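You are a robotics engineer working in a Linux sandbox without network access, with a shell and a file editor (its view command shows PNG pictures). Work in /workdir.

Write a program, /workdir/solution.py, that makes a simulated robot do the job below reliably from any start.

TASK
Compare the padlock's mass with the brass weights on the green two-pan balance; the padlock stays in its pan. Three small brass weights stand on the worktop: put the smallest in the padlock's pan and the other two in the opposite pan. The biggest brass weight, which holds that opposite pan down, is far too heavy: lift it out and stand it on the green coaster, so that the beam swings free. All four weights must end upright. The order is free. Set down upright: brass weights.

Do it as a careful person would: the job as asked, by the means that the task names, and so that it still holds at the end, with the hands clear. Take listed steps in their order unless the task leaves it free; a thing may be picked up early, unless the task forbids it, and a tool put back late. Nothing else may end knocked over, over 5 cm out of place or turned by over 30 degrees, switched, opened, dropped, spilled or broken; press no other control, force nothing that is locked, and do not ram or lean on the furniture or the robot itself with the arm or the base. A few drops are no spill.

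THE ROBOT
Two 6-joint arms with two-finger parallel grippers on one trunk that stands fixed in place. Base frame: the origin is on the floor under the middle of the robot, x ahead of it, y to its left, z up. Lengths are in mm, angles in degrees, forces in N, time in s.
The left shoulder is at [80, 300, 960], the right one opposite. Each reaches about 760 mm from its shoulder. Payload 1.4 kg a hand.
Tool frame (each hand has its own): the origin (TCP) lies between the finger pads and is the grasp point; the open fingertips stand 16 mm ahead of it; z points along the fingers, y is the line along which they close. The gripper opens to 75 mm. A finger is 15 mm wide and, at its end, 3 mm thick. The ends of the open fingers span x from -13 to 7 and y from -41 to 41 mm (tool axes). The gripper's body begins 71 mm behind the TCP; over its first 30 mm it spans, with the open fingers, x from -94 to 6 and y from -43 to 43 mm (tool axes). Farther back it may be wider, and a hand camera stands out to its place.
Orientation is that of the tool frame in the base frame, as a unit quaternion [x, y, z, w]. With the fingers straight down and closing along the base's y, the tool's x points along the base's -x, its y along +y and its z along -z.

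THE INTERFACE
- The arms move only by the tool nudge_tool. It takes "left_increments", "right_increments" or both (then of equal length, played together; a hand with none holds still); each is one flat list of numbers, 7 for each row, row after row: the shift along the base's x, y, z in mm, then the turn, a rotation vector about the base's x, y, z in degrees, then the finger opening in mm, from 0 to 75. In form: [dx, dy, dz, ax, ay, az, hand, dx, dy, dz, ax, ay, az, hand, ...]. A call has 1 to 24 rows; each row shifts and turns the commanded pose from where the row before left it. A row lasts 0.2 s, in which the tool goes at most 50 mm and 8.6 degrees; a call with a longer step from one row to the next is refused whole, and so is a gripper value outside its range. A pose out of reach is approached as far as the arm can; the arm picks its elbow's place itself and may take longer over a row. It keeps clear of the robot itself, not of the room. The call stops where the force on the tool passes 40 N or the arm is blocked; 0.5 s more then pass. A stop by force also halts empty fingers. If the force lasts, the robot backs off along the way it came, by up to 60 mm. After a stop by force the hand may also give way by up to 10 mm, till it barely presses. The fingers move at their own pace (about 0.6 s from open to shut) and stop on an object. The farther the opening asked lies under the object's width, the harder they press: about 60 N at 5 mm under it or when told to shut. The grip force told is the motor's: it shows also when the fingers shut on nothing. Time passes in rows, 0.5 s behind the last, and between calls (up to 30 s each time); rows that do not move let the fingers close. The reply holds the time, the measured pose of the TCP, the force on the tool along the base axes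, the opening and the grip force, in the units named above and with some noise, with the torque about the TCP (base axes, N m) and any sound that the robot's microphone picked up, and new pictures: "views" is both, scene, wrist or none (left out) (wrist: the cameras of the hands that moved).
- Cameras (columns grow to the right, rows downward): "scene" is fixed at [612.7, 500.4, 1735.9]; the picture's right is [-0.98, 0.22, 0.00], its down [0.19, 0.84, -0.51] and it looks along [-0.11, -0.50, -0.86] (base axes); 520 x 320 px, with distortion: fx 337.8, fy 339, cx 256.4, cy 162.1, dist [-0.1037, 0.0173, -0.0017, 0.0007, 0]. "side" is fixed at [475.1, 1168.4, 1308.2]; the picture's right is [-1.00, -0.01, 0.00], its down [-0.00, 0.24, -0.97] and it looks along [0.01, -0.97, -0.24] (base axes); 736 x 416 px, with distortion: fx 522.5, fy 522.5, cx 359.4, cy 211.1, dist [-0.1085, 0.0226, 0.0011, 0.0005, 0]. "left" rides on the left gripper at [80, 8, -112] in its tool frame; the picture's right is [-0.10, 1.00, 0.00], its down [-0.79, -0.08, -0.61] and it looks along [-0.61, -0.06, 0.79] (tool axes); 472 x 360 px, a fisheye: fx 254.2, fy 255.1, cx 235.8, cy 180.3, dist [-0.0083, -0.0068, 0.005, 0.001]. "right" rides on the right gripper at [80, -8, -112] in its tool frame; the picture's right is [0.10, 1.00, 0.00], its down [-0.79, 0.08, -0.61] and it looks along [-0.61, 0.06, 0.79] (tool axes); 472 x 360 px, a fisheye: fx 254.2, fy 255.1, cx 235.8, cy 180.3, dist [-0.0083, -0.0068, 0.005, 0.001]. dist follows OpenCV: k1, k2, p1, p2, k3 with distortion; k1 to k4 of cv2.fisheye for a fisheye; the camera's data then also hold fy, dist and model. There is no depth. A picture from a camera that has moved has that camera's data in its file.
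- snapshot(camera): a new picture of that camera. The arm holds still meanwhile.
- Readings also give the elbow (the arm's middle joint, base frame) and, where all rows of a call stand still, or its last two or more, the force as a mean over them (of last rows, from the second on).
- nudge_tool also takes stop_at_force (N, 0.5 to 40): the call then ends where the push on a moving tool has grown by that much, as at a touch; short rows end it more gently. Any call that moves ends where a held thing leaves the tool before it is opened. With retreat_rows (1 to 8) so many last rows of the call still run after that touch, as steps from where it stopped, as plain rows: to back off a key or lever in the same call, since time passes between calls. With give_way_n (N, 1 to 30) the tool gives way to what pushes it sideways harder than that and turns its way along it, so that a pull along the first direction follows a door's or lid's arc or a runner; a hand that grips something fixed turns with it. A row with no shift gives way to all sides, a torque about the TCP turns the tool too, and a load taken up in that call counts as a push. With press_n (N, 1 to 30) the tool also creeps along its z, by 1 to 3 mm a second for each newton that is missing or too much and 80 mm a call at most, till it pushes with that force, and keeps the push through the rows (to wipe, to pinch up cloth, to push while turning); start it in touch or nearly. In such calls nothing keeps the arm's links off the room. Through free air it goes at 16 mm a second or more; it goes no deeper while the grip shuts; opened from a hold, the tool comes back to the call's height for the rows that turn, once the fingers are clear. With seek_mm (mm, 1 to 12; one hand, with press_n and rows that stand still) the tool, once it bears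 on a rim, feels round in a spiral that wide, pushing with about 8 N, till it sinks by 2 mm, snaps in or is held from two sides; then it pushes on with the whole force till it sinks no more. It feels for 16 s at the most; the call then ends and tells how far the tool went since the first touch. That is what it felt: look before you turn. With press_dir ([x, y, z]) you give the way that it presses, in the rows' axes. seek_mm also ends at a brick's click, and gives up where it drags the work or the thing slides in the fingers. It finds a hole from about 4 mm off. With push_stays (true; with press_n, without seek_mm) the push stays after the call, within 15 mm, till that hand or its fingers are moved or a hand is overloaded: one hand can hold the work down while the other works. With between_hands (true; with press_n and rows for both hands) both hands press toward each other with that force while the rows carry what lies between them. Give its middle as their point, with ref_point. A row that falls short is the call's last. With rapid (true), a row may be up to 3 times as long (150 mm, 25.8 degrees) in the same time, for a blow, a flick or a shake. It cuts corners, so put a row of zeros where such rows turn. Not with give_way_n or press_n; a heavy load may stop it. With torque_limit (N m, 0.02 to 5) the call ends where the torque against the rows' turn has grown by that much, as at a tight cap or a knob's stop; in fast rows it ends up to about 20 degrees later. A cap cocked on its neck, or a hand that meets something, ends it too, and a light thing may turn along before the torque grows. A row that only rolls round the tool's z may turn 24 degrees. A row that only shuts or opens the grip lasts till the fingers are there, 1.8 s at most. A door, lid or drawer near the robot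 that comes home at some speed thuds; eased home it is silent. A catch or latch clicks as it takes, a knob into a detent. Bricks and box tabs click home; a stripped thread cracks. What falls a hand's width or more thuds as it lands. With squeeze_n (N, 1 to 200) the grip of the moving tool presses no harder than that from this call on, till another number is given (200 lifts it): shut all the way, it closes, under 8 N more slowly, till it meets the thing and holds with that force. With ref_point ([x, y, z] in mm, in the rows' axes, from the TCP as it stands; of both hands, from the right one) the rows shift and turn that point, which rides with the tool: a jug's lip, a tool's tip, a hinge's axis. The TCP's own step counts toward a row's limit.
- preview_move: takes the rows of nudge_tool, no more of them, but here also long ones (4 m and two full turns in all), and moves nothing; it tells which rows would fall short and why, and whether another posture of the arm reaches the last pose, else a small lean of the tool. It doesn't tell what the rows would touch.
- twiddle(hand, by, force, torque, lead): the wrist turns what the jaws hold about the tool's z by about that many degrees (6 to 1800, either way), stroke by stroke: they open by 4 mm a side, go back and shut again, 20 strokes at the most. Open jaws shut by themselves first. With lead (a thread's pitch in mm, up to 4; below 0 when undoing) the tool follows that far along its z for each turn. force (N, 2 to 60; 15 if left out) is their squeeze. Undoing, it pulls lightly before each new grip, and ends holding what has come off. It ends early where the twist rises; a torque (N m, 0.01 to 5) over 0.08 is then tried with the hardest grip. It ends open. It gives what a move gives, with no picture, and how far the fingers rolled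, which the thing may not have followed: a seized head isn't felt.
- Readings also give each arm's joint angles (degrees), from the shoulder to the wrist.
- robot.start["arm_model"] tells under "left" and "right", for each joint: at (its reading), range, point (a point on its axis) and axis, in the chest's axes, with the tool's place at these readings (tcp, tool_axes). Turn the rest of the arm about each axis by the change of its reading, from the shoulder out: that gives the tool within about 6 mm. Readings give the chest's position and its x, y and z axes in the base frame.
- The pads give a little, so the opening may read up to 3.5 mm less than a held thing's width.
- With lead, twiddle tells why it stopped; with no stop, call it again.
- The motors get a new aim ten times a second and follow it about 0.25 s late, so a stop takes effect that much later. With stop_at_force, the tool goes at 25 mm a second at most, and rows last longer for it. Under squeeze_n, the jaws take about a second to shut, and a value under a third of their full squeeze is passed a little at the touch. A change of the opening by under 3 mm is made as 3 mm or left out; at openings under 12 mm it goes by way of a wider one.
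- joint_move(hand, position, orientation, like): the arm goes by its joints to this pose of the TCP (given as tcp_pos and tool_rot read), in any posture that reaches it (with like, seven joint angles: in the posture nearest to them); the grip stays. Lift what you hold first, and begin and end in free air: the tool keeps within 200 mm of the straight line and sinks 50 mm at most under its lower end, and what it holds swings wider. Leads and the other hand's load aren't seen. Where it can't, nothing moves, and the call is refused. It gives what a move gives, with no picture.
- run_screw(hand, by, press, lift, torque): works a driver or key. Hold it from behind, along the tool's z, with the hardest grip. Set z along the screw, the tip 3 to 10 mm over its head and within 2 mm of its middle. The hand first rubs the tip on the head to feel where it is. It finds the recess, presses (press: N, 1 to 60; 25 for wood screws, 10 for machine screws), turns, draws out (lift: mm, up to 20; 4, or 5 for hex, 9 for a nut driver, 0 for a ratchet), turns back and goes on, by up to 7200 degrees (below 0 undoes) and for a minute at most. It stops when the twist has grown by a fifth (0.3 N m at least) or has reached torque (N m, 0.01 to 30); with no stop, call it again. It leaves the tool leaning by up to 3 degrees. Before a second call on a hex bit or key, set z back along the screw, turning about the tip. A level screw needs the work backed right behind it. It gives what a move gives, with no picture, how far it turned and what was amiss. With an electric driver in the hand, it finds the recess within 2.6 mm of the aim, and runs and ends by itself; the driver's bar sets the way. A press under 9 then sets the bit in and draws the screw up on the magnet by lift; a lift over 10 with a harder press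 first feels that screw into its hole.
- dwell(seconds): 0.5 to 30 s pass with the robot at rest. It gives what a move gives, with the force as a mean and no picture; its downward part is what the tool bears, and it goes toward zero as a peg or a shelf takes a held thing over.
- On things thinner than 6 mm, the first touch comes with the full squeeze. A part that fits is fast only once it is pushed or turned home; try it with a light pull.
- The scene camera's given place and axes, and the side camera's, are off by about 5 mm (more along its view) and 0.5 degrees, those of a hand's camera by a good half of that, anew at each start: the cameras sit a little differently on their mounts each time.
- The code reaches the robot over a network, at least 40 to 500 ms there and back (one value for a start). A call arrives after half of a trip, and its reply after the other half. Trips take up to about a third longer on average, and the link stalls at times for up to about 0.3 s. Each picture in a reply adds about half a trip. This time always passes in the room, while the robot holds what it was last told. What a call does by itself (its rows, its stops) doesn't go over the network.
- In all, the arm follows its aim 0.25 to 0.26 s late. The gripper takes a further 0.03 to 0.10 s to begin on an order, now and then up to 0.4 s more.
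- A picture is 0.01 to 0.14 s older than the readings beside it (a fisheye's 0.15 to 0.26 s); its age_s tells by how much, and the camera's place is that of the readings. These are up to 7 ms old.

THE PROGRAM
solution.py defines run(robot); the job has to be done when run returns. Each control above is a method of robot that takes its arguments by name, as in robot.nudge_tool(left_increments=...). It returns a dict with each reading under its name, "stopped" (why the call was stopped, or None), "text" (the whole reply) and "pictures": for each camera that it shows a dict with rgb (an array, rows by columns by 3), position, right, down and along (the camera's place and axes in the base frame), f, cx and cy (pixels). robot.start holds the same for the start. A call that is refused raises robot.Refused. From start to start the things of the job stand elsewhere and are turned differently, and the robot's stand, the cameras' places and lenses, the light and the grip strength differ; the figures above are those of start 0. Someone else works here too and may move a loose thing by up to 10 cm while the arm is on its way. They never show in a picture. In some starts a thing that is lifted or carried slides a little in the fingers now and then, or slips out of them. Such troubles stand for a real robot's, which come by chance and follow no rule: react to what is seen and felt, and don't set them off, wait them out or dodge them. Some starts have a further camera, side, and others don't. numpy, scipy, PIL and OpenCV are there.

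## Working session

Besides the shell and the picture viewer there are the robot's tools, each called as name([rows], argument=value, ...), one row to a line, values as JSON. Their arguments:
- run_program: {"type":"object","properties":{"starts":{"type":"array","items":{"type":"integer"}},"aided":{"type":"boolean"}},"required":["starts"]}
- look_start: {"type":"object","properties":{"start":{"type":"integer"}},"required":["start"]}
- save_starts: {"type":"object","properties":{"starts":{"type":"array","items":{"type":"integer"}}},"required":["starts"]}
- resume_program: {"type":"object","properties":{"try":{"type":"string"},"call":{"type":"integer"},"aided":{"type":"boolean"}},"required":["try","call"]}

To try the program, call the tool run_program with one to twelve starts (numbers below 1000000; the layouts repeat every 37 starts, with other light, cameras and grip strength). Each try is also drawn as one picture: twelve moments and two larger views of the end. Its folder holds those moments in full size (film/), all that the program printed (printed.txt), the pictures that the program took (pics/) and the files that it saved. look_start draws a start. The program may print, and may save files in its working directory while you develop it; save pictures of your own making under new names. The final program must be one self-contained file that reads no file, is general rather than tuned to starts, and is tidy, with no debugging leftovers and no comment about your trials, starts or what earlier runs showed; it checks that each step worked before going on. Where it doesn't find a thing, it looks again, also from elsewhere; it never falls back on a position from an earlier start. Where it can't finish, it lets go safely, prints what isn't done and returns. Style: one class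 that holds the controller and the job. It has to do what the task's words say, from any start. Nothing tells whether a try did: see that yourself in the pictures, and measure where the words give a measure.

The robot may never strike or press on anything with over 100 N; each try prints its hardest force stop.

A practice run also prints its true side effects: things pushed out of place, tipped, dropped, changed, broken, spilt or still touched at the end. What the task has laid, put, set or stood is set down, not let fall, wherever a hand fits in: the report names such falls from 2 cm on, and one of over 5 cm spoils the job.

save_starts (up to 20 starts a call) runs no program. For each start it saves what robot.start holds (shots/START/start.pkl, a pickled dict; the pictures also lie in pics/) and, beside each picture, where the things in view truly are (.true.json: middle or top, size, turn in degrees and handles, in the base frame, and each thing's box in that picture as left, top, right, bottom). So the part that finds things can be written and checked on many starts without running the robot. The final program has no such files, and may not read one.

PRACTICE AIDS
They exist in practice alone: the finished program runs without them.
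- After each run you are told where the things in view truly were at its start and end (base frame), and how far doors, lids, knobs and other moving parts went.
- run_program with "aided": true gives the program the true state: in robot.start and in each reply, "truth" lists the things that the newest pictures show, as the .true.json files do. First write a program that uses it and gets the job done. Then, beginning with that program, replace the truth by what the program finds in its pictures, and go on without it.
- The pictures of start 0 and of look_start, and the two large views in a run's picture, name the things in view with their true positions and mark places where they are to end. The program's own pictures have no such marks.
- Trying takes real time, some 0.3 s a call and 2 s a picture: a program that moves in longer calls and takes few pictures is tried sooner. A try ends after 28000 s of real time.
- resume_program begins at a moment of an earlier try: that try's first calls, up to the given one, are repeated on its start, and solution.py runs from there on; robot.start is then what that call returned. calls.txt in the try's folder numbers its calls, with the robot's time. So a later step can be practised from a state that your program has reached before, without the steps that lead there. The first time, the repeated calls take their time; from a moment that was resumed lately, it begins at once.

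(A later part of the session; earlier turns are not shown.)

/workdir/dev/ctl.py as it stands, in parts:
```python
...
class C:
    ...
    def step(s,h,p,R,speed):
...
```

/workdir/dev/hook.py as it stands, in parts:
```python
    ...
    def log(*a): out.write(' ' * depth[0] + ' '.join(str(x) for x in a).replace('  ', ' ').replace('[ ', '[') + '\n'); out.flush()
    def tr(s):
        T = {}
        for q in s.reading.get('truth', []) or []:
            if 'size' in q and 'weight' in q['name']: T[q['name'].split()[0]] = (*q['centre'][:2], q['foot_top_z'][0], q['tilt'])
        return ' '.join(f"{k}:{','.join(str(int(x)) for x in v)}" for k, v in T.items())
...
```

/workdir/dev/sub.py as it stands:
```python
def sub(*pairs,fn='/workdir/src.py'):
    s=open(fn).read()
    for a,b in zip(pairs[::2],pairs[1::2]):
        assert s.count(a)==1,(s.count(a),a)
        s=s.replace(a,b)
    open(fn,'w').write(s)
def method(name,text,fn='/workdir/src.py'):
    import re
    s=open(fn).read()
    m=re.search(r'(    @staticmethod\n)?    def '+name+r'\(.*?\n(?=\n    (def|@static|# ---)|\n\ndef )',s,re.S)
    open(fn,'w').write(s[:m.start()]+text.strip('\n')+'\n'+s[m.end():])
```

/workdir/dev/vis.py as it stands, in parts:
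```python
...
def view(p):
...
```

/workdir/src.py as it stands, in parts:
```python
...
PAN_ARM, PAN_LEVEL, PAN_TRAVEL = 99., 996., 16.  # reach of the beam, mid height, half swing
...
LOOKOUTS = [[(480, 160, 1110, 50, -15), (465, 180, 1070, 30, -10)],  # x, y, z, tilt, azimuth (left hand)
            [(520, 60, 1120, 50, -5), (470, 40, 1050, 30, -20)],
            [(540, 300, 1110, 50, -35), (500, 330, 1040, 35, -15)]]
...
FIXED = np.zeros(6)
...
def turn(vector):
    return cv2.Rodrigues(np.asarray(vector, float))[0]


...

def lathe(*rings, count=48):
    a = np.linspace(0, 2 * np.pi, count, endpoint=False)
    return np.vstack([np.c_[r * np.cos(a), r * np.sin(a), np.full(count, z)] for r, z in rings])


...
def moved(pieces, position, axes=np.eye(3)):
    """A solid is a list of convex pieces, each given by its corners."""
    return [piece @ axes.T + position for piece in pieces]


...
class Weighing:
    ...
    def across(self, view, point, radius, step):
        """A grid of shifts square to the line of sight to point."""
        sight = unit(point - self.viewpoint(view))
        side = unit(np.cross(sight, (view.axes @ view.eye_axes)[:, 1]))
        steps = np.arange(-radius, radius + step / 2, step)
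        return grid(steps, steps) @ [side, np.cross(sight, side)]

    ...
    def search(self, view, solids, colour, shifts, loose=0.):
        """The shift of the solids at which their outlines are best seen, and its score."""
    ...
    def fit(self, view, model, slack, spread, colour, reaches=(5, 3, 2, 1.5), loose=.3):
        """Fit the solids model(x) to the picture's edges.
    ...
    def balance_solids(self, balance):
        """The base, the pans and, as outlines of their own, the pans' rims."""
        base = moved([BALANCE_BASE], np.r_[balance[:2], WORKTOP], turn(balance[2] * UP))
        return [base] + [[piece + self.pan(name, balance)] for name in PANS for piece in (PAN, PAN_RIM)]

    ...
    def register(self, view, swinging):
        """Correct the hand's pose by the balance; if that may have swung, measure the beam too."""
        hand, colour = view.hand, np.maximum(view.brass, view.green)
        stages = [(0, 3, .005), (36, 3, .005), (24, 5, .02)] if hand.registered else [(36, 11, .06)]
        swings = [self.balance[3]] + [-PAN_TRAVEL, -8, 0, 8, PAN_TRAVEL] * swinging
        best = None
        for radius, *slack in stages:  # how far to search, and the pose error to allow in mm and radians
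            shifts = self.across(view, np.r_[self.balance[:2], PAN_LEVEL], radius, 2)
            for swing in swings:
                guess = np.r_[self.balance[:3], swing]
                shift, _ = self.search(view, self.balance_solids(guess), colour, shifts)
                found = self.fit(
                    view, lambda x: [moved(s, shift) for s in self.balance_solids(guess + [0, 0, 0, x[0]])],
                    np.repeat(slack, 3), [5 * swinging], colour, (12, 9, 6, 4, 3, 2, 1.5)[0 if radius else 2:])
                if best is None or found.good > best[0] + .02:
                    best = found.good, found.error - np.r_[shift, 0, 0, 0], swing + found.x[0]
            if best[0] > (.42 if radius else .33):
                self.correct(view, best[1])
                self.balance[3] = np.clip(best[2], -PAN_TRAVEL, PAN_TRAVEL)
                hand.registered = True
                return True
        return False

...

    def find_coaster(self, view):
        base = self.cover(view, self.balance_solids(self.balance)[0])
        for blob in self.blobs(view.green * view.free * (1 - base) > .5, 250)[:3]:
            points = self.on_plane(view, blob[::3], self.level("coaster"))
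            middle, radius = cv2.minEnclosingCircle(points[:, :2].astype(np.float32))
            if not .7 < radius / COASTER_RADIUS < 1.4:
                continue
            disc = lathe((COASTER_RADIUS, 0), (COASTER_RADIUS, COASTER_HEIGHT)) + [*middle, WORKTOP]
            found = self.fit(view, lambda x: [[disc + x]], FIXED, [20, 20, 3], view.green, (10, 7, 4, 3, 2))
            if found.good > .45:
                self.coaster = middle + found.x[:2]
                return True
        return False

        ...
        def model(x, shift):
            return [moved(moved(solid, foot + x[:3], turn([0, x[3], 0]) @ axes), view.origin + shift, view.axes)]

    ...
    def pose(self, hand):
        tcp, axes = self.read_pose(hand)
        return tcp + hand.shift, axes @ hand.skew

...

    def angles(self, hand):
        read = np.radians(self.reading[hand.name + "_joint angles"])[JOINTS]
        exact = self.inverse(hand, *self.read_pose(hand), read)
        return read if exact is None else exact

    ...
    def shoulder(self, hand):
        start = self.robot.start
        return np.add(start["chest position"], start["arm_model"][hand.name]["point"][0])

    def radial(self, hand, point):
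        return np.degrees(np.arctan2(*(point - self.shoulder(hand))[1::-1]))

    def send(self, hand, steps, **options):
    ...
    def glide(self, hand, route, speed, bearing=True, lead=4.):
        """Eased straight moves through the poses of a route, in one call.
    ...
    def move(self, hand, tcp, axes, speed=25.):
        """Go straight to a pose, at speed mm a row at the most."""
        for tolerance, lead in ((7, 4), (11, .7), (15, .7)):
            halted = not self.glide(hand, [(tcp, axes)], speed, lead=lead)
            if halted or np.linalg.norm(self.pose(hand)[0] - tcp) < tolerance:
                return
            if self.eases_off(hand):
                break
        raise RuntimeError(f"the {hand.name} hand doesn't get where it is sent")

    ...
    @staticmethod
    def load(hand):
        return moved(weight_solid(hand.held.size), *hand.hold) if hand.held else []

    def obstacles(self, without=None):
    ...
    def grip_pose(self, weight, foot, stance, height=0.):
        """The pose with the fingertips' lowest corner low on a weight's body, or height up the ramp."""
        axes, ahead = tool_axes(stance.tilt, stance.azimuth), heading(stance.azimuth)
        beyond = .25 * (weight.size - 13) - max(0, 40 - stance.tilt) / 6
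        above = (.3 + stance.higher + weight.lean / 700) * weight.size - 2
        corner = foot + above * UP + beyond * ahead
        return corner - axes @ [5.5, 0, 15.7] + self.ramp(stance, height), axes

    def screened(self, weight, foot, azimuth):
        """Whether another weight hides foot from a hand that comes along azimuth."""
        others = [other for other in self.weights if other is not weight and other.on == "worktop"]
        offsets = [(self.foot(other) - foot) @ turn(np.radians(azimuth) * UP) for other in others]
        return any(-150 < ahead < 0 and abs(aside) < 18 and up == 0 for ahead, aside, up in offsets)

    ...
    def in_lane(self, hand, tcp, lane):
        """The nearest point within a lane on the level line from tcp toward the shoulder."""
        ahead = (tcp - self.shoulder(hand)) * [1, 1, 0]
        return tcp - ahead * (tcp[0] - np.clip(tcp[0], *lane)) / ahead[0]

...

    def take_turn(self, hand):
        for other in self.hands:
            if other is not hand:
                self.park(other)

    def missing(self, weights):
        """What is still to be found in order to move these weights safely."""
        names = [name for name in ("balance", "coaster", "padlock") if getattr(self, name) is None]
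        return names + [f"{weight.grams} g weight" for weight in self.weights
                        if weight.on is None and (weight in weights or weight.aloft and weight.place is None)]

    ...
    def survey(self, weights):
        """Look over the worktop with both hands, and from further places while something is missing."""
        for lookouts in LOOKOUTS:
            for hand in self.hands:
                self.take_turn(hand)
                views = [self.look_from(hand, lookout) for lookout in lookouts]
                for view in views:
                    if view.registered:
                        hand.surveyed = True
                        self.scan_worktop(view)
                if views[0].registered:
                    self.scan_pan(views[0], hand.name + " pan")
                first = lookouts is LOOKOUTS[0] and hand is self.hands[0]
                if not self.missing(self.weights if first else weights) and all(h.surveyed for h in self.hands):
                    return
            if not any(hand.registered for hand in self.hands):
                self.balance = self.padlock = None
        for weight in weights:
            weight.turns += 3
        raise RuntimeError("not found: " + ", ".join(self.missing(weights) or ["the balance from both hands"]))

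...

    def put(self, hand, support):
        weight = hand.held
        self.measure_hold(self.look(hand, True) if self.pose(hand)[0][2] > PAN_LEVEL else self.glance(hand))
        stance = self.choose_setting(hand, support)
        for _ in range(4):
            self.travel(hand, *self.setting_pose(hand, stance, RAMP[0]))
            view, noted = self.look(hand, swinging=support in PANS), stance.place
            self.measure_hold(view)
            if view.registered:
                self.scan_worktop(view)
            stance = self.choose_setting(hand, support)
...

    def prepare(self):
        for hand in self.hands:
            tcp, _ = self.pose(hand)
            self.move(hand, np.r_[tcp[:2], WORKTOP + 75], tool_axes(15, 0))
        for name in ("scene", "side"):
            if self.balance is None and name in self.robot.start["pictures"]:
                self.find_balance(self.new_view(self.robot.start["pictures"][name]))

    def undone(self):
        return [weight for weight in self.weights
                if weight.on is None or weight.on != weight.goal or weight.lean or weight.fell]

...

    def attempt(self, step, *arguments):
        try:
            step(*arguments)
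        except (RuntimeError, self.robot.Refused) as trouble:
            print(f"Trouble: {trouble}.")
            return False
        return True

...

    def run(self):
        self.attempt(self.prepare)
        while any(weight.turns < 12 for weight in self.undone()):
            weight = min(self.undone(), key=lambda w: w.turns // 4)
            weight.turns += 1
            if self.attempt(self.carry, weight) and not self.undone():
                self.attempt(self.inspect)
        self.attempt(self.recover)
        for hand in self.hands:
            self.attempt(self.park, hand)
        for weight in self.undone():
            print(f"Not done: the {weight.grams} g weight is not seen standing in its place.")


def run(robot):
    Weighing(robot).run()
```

```bash
cd /workdir && cat > dev/q3.py <<'E'
import re,glob,numpy as np
vec=lambda s:np.array([float(x) for x in s.split()])
R=[];tot=0
for f in sorted(glob.glob('runs/0[23]*/log.txt')):
    L=open(f).read().split('\n')
    for i,l in enumerate(L):
        m=re.match(r'( *)move \[(.*?)\]',l)
        if not m: continue
        t=vec(m[2]);E=[];tot+=1
        for k in L[i+1:i+6]:
            g=re.match(m[1]+r' #\d+ \d+s glide (\w) (\d+) \[(.*?)\] w ([\d.]+)',k)
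            if not g or 'blocked' in k or 'stopped' in k: break
            E.append(vec(g[3])-t)
        if len(E)>1: R.append((f[5:-8],E,float(re.search(r' w ([\d.]+)',L[i+1])[1])))
print(tot,len(R))
rat=np.array([E[1]@E[0]/(E[0]@E[0]) for _,E,_ in R]);n0=np.array([np.linalg.norm(E[0]) for _,E,_ in R])
print('ratio pct',np.percentile(rat,[2,10,25,50,75,90,98]).round(2),'e0',np.percentile(n0,[10,50,90,99]).round(1))
for k in (1,.8,.7,.6,.5):
    e=np.array([np.linalg.norm(E[0]+k*(E[1]-E[0])) for _,E,_ in R]);print(k,np.percentile(e,[50,75,90,98]).round(1))
for f,E,w in R:
    if len(E)>2: print(f,w,[e.round().astype(int).tolist() for e in E])
E
python dev/q3.py
```

```text
4244 261
ratio pct [-1.32 -0.62 -0.31 -0.07  0.21  0.55  0.92] e0 [ 7.2  8.4 12.3 19.9]
1 [ 2.7  5.2  7.5 12.6]
0.8 [2.4 4.6 6.8 9.5]
0.7 [2.7 4.8 6.6 8.7]
0.6 [3.4 5.2 6.8 9.5]
0.5 [4.2 5.6 7.2 9.9]
021_start98 34.8 [[0, 1, 10], [1, 0, -16], [0, -1, 18]]
024_start59 35.0 [[1, 0, 9], [0, 0, -13], [-1, 1, 20]]
024_start68 24.8 [[2, 1, -14], [-2, -2, 13], [-1, 2, 4]]
032_start172 42.9 [[2, 2, 7], [0, -1, -14], [2, -1, 6]]
032_start96 34.6 [[1, 0, 10], [-1, 0, -11], [1, 0, 6]]
037_start317 19.1 [[0, 2, 10], [-1, 1, -13], [-2, 0, 17]]
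```

```bash
cd /workdir && python - <<'E'
import sys; sys.path.insert(0,'dev')
from sub import *
sub('''        """Go straight to a pose, at speed mm a row at the most."""
        for tolerance, lead in ((7, 4), (11, .7), (15, .7)):
            halted = not self.glide(hand, [(tcp, axes)], speed, lead=lead)
''','''        """Go straight to a pose, at speed mm a row at the most; corrections stop short, as joints overshoot."""
        for tolerance, lead, short in ((7, 4, 0), (11, .7, .3), (15, .7, .5)):
            goal = tcp + short * (self.pose(hand)[0] - tcp)
            halted = not self.glide(hand, [(goal, axes)], speed, lead=lead)
''')
E
cat dev/slips.py; python dev/slips.py 2>&1 | cut -c1-230 | tail -40
```

```text
import glob,re,sys
for f in sorted(glob.glob('/workdir/runs/*/log.txt')):
    if len(sys.argv)>1 and f.split('/')[3][:3]<sys.argv[1]: continue
    L=open(f).read().splitlines()
    for i,l in enumerate(L):
        m=re.search(r'!! (lift|put).*the (\d+) g weight slipped',l)
        if m:
            g=m[2]
            def T(rng):
                for k in rng:
                    q=re.search(r'glance.* '+g+r':([-\d,]+)',L[k])
                    if q: return q[1]
            st=(['']+[x for x in L[:i] if re.match(r' *plan',x)])[-1]
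            last=[x for x in L[:i] if re.match(r' *#\d',x)]
            pos=lambda x:re.search(r'\[.*?\] w \S+',x)[0]
            grip=(last[:1]+[x for x in last if 'set_fingers' in x])[-1]
            print(f.split('/')[3],g,' '.join(st.split()[2:6]),'| grip',pos(grip),'| stop',pos(last[-1]),'| from',T(range(i,0,-1)),'to',T(range(i,len(L))))
019_start53 100 right t56 az4 sl0.5 | grip [560.3 -268.3 919.7] w 25.0 | stop [533.4 -269.9 1020.8] w 0.0 | from 553,-276,946,0 to 543,-229,900,0
021_start68 100 right t56 az-7 sl0.5 | grip [540.1 -364.9 919.8] w 24.8 | stop [563.3 -319.1 1016. ] w 0.0 | from 520,-349,946,0 to 555,-317,900,0
021_start68 100 right t56 az-3 sl0.5 | grip [560.6 -331.8 920.7] w 24.5 | stop [545.2 -329.2 977.7] w 0.0 | from 555,-317,900,0 to 566,-373,891,125
022_start68 100 right t52 az51 sl0.5 | grip [583.4 -275.2 920.2] w 24.8 | stop [569.1 -276.1 976.3] w 0.0 | from 578,-258,900,0 to None
022_start70 100  | grip [604.1 -227.4 923. ] w 24.8 | stop [589. -229.6 975.3] w 0.0 | from 616,-224,900,0 to 624,-257,900,0
023_start135 100 right t48 az14 sl0.5 | grip [513.2 -191.5 921.8] w 25.1 | stop [516.2 -190.9 976.6] w 0.0 | from 519,-192,900,0 to 517,-197,900,90
023_start68 500 left t40 az-30 sl0.5 | grip [536.8 24.1 927.7] w 43.9 | stop [540.8  22.3 1012.8] w 0.0 | from 527,34,900,0 to 522,37,900,0
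023_start96 50 right t48 az25 sl0.5 | grip [614.4 -52.6 917.6] w 19.0 | stop [600.3 -59.7 970.9] w 0.0 | from 599,-22,900,0 to 625,-19,900,180
023_start96 50 right t44 az12 sl1.2 | grip [644.2 -44.3 920.9] w 19.8 | stop [626.2 -49. 959.4] w 0.0 | from 624,-18,900,180 to 606,-18,899,90
024_start135 50 right t52 az52 sl0.5 | grip [651.8 -171.2 919. ] w 19.1 | stop [640.4 -180.9 960.4] w 0.0 | from 661,-170,900,0 to 779,-188,900,90
024_start70 50 right t56 az32 sl0.5 | grip [531.  5.6 920.3] w 19.0 | stop [535.4  7.7 943. ] w 0.0 | from 534,11,900,0 to 528,7,900,0
029_start135 100 right t56 az22 sl0.5 | grip [523.4 -118.  920.9] w 25.1 | stop [520.4 -119. 1066.9] w 13.1 | from 520,-111,948,0 to 523,-55,896,90
031_start172 500 right t72 az5 sl0.5 | grip [700.5 -108.5 1000.5] w 44.2 | stop [676. -111.5 1142.8] w 0.0 | from 700,-99,980,0 to 679,-107,980,0
031_start53 500 right t64 az1 sl0.5 | grip [699.6 -149.7 1003.3] w 44.2 | stop [659.3 -150.3 1135.7] w 0.0 | from 700,-149,980,0 to 668,-153,980,0
031_start68 500 right t64 az1 sl0.5 | grip [705.2 -151.2 1004.1] w 44.3 | stop [718. -148.3 1070.3] w 0.0 | from 700,-149,980,0 to 704,-148,980,0
031_start96 500 left t48 az-42 sl0.5 | grip [528.4 -132.8 926. ] w 43.7 | stop [538.1 -142.1 1024.3] w 4.2 | from 530,-119,900,0 to 540,-112,900,0
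031_start96 500 left t56 az-33 sl0.5 | grip [542.6 -182.4 925.1] w 44.1 | stop [540.1  47.3 1032.6] w 0.0 | from 533,-174,945,1 to -118,816,0,91
032_start172 500 right t72 az-8 sl0.5 | grip [699.3 -107.9 1001.3] w 44.2 | stop [681.6 -108.1 1145.8] w 0.0 | from 700,-99,980,0 to 681,-97,980,0
032_start172 500 right t72 az18 sl0.5 | grip [681. -101.9 1003.5] w 43.8 | stop [663.1 -106.9 1152.2] w 0.0 | from 681,-97,980,0 to 658,-101,980,0
032_start172 50 right t56 az52 sl0.5K | grip [658. -175.6 930.2] w 11.0 | stop [660.6 -175.1 933.7] w 0.0 | from 661,-170,900,0 to 656,-170,900,0
032_start172 50 right t52 az51 sl0.5K | grip [642. -183.2 919.2] w 19.4 | stop [624.3 -191.1 970.5] w 0.0 | from 658,-174,900,0 to 644,-148,898,90
032_start68 500 right t64 az1 sl0.5 | grip [702.9 -149.8 1001.5] w 44.3 | stop [547.5 -89. 1087.6] w 0.0 | from 547,-182,1050,1 to 510,-101,900,0
032_start68 50 right t52 az21 sl0.5 | grip [574.7 -103.5 916.7] w 19.8 | stop [559. -109.7 971.7] w 6.1 | from 574,-96,900,0 to 546,-318,896,90
035_start246 500 right t76 az5 sl0.5 | grip [703.8 -106.4 1000.2] w 44.0 | stop [710.1 -104.2 1091.2] w 0.0 | from 700,-99,980,0 to 703,-97,980,0
037_start324 100 right t56 az13 sl0.5 | grip [535.1 -202.4 917.6] w 25.0 | stop [575. -195.8 1067.1] w 0.0 | from 529,-188,947,0 to 572,-172,900,0
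```

```bash
cd /workdir && python - <<'E'
import sys; sys.path.insert(0,'dev')
from sub import *
sub('''    def attempt(self, step, *arguments):
        try:
            step(*arguments)
        except (RuntimeError, self.robot.Refused) as trouble:
''','''    def attempt(self, step, *arguments):
        """Whether a step went through; a refused call or an unusable picture also counts as its failure."""
        try:
            step(*arguments)
        except (RuntimeError, ValueError, cv2.error, self.robot.Refused) as trouble:
''')
E
awk 'length>110{print FILENAME": "FNR": "length}' src.py | wc -l; awk 'length>112{print FNR": "$0}' src.py; python -m pyflakes src.py 2>&1 | head; python - <<'E'
import ast,re
s=open('/workdir/src.py').read();t=ast.parse(s)
names=[n.name for n in ast.walk(t) if isinstance(n,ast.FunctionDef)]+[x.id for n in t.body if isinstance(n,ast.Assign) for x in ast.walk(n.targets[0]) if isinstance(x,ast.Name)]
print('unused',[n for n in names if len(re.findall(r'\b'+n+r'\b',s))<2])
print('nodoc',[n.name for n in ast.walk(t) if isinstance(n,ast.FunctionDef) and not ast.get_docstring(n) and n.end_lineno-n.lineno>7])
E
```

```text
18
31: ASIDES = (0, -12, 12, -25, 25, -40, 40, -48, 48, -57, 57, -70, 70)  # of the fingers, from the line to the shoulder
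505:             cv2.fillConvexPoly(canvas, cv2.convexHull(((piece - middle) * zoom + 40).round().astype(np.int32)), 1)
611:             return [moved(moved(solid, foot + x[:3], turn([0, x[3], 0]) @ axes), view.origin + shift, view.axes)]
775:             change = ease * (jacobian.T @ np.linalg.solve(jacobian * ease @ jacobian.T + 100 * np.eye(3), error))
817:         return Record(faces=np.vstack(faces), firsts=np.cumsum([0] + [len(f) for f in faces[:-1]]), camera=camera)
862:                 cost = abs(aside) / 18 + slope / 2 + 5 * higher + 3 * self.screened(weight, foot, stance.azimuth)
985:             a, b = [(np.r_[self.in_lane(hand, point, lane)[:2], height], frame) for point, frame in (start, end)]
python3.13: No module named pyflakes
unused ['__init__']
nodoc ['__init__', 'find_coaster', 'put', 'run']
```

```bash
cd /workdir && awk 'length>110{print FNR": "$0}' src.py
```

```text
31: ASIDES = (0, -12, 12, -25, 25, -40, 40, -48, 48, -57, 57, -70, 70)  # of the fingers, from the line to the shoulder
394:             shift, _ = self.search(view, self.balance_solids(guess), colour, self.across(view, ends[0], 45, 3))
395:             found = self.fit(view, lambda x: [moved(solid, shift) for solid in self.balance_solids(guess + x)],
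416:                     np.repeat(slack, 3), [5 * swinging], colour, (12, 9, 6, 4, 3, 2, 1.5)[0 if radius else 2:])
505:             cv2.fillConvexPoly(canvas, cv2.convexHull(((piece - middle) * zoom + 40).round().astype(np.int32)), 1)
611:             return [moved(moved(solid, foot + x[:3], turn([0, x[3], 0]) @ axes), view.origin + shift, view.axes)]
616:         found = self.fit(own, lambda x: model(x, shift), FIXED, [3, 1, 3, .06], view.brass, (4, 3, 2, 1.5), .5)
739:         if self.reading["stopped"]:  # the command has lost its lead: the arm sinks, or a support takes the load
751:         """Go straight to a pose, at speed mm a row at the most; corrections stop short, as joints overshoot."""
775:             change = ease * (jacobian.T @ np.linalg.solve(jacobian * ease @ jacobian.T + 100 * np.eye(3), error))
817:         return Record(faces=np.vstack(faces), firsts=np.cumsum([0] + [len(f) for f in faces[:-1]]), camera=camera)
855:             tcp, axes = self.grip_pose(weight, foot, Record(tilt=tilt, azimuth=radial, slope=0, higher=higher))
862:                 cost = abs(aside) / 18 + slope / 2 + 5 * higher + 3 * self.screened(weight, foot, stance.azimuth)
898:         """For each tilt, the best grip; where room or reach is short, a standing weight is taken higher up."""
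985:             a, b = [(np.r_[self.in_lane(hand, point, lane)[:2], height], frame) for point, frame in (start, end)]
992:                      for (a, a_axes), (b, b_axes) in zip(route, route[1:]) for share in np.linspace(.1, 1, 10)]
1043:                 if not self.missing(self.weights if first else weights) and all(h.surveyed for h in self.hands):
1049:         raise RuntimeError("not found: " + ", ".join(self.missing(weights) or ["the balance from both hands"]))
```

```bash
cd /workdir && python - <<'E'
import sys; sys.path.insert(0,'dev')
from sub import *
sub(
'ASIDES = (0, -12, 12, -25, 25, -40, 40, -48, 48, -57, 57, -70, 70)  # of the fingers, from the line to the shoulder',
'ASIDES = (0, -12, 12, -25, 25, -40, 40, -48, 48, -57, 57, -70, 70)  # azimuths from the line to the shoulder',
'''            shift, _ = self.search(view, self.balance_solids(guess), colour, self.across(view, ends[0], 45, 3))
            found = self.fit(view, lambda x: [moved(solid, shift) for solid in self.balance_solids(guess + x)],
''','''            shifts = self.across(view, ends[0], 45, 3)
            shift, _ = self.search(view, self.balance_solids(guess), colour, shifts)
            found = self.fit(view, lambda x: [moved(s, shift) for s in self.balance_solids(guess + x)],
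''',
'''            shifts = self.across(view, np.r_[self.balance[:2], PAN_LEVEL], radius, 2)
''','''            shifts = self.across(view, np.r_[self.balance[:2], PAN_LEVEL], radius, 2)
            reaches = (12, 9, 6, 4, 3, 2, 1.5) if radius else (6, 4, 3, 2, 1.5)
''',
'colour, (12, 9, 6, 4, 3, 2, 1.5)[0 if radius else 2:])','colour, reaches)',
'''            cv2.fillConvexPoly(canvas, cv2.convexHull(((piece - middle) * zoom + 40).round().astype(np.int32)), 1)
''','''            corners = ((piece - middle) * zoom + 40).round().astype(np.int32)
            cv2.fillConvexPoly(canvas, cv2.convexHull(corners), 1)
''',
'''            return [moved(moved(solid, foot + x[:3], turn([0, x[3], 0]) @ axes), view.origin + shift, view.axes)]
''','''            in_hand = moved(solid, foot + x[:3], turn([0, x[3], 0]) @ axes)
            return [moved(in_hand, view.origin + shift, view.axes)]
''',
'''        found = self.fit(own, lambda x: model(x, shift), FIXED, [3, 1, 3, .06], view.brass, (4, 3, 2, 1.5), .5)
''','''        found = self.fit(own, lambda x: model(x, shift), FIXED, [3, 1, 3, .06], view.brass,
                         (4, 3, 2, 1.5), loose=.5)
''',
'  # the command has lost its lead: the arm sinks, or a support takes the load','  # the command lost its lead: the arm sinks, or a support takes the load',
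'"""Go straight to a pose, at speed mm a row at the most; corrections stop short, as joints overshoot."""',
'"""Go straight to a pose, at up to speed mm a row; corrections stop short, as joints overshoot."""',
'''            change = ease * (jacobian.T @ np.linalg.solve(jacobian * ease @ jacobian.T + 100 * np.eye(3), error))
''','''            damped = jacobian * ease @ jacobian.T + 100 * np.eye(3)
            change = ease * (jacobian.T @ np.linalg.solve(damped, error))
''',
'''        return Record(faces=np.vstack(faces), firsts=np.cumsum([0] + [len(f) for f in faces[:-1]]), camera=camera)
''','''        firsts = np.cumsum([0] + [len(group) for group in faces[:-1]])
        return Record(faces=np.vstack(faces), firsts=firsts, camera=camera)
''',
'''            tcp, axes = self.grip_pose(weight, foot, Record(tilt=tilt, azimuth=radial, slope=0, higher=higher))
''','''            straight = Record(tilt=tilt, azimuth=radial, slope=0, higher=higher)
            tcp, axes = self.grip_pose(weight, foot, straight)
''',
'''                cost = abs(aside) / 18 + slope / 2 + 5 * higher + 3 * self.screened(weight, foot, stance.azimuth)
''','''                cost = abs(aside) / 18 + slope / 2 + 5 * higher
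                cost += 3 * self.screened(weight, foot, stance.azimuth)
''',
'"""For each tilt, the best grip; where room or reach is short, a standing weight is taken higher up."""',
'"""For each tilt, the best grip; short of room or reach, a standing weight is taken higher up."""',
'''            a, b = [(np.r_[self.in_lane(hand, point, lane)[:2], height], frame) for point, frame in (start, end)]
''','''            a, b = [(np.r_[self.in_lane(hand, point, lane)[:2], height], frame)
                    for point, frame in (start, end)]
''',
'''                     for (a, a_axes), (b, b_axes) in zip(route, route[1:]) for share in np.linspace(.1, 1, 10)]
''','''                     for (a, a_axes), (b, b_axes) in zip(route, route[1:])
                     for share in np.linspace(.1, 1, 10)]
''',
'''                first = lookouts is LOOKOUTS[0] and hand is self.hands[0]
                if not self.missing(self.weights if first else weights) and all(h.surveyed for h in self.hands):
''','''                sought = self.weights if lookouts is LOOKOUTS[0] and hand is self.hands[0] else weights
                if not self.missing(sought) and all(each.surveyed for each in self.hands):
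''',
'''        raise RuntimeError("not found: " + ", ".join(self.missing(weights) or ["the balance from both hands"]))
''','''        lacking = self.missing(weights) or ["the balance from both hands"]
        raise RuntimeError("not found: " + ", ".join(lacking))
''',
'''    def find_coaster(self, view):
''','''    def find_coaster(self, view):
        """The coaster is a green disc of its size on the worktop."""
''',
'''    def put(self, hand, support):
''','''    def put(self, hand, support):
        """Stand the held weight on a support, let go, back out and see that it stands."""
''',
'''    def prepare(self):
''','''    def prepare(self):
        """Raise the hands above the worktop and seek the balance in the fixed cameras' pictures."""
''',
'''    def run(self):
''','''    def run(self):
        """Work through the weights; one that gives trouble waits for the others and is then tried again."""
''',
'''    def undone(self):
''','''    def undone(self):
        """The weights not known to stand upright in their places."""
''',
'''    def take_turn(self, hand):
''','''    def take_turn(self, hand):
        """Get the other hand out of this one's way."""
''',
'''    def radial(self, hand, point):
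''','''    def radial(self, hand, point):
        """The azimuth of a point as seen from a hand's shoulder."""
''',
'''    def angles(self, hand):
''','''    def angles(self, hand):
        """The joint angles that give the pose as it is read."""
''',
'''def lathe(*rings, count=48):
''','''def lathe(*rings, count=48):
    """Points on level circles round the z axis, each given by its radius and height."""
''',
'''    def load(hand):
''','''    def load(hand):
        """The solid of the held weight, if any, in the tool frame."""
''')
E
awk 'length>110{print FNR": "$0}' src.py; python -c "import src" && wc -l src.py && cp src.py solution.py && cp src.py dev/src_v9.py; grep -n -i -E "start [0-9]|trial|debug|earlier run|pickle|open\(" src.py
```

```text
1334 src.py
```

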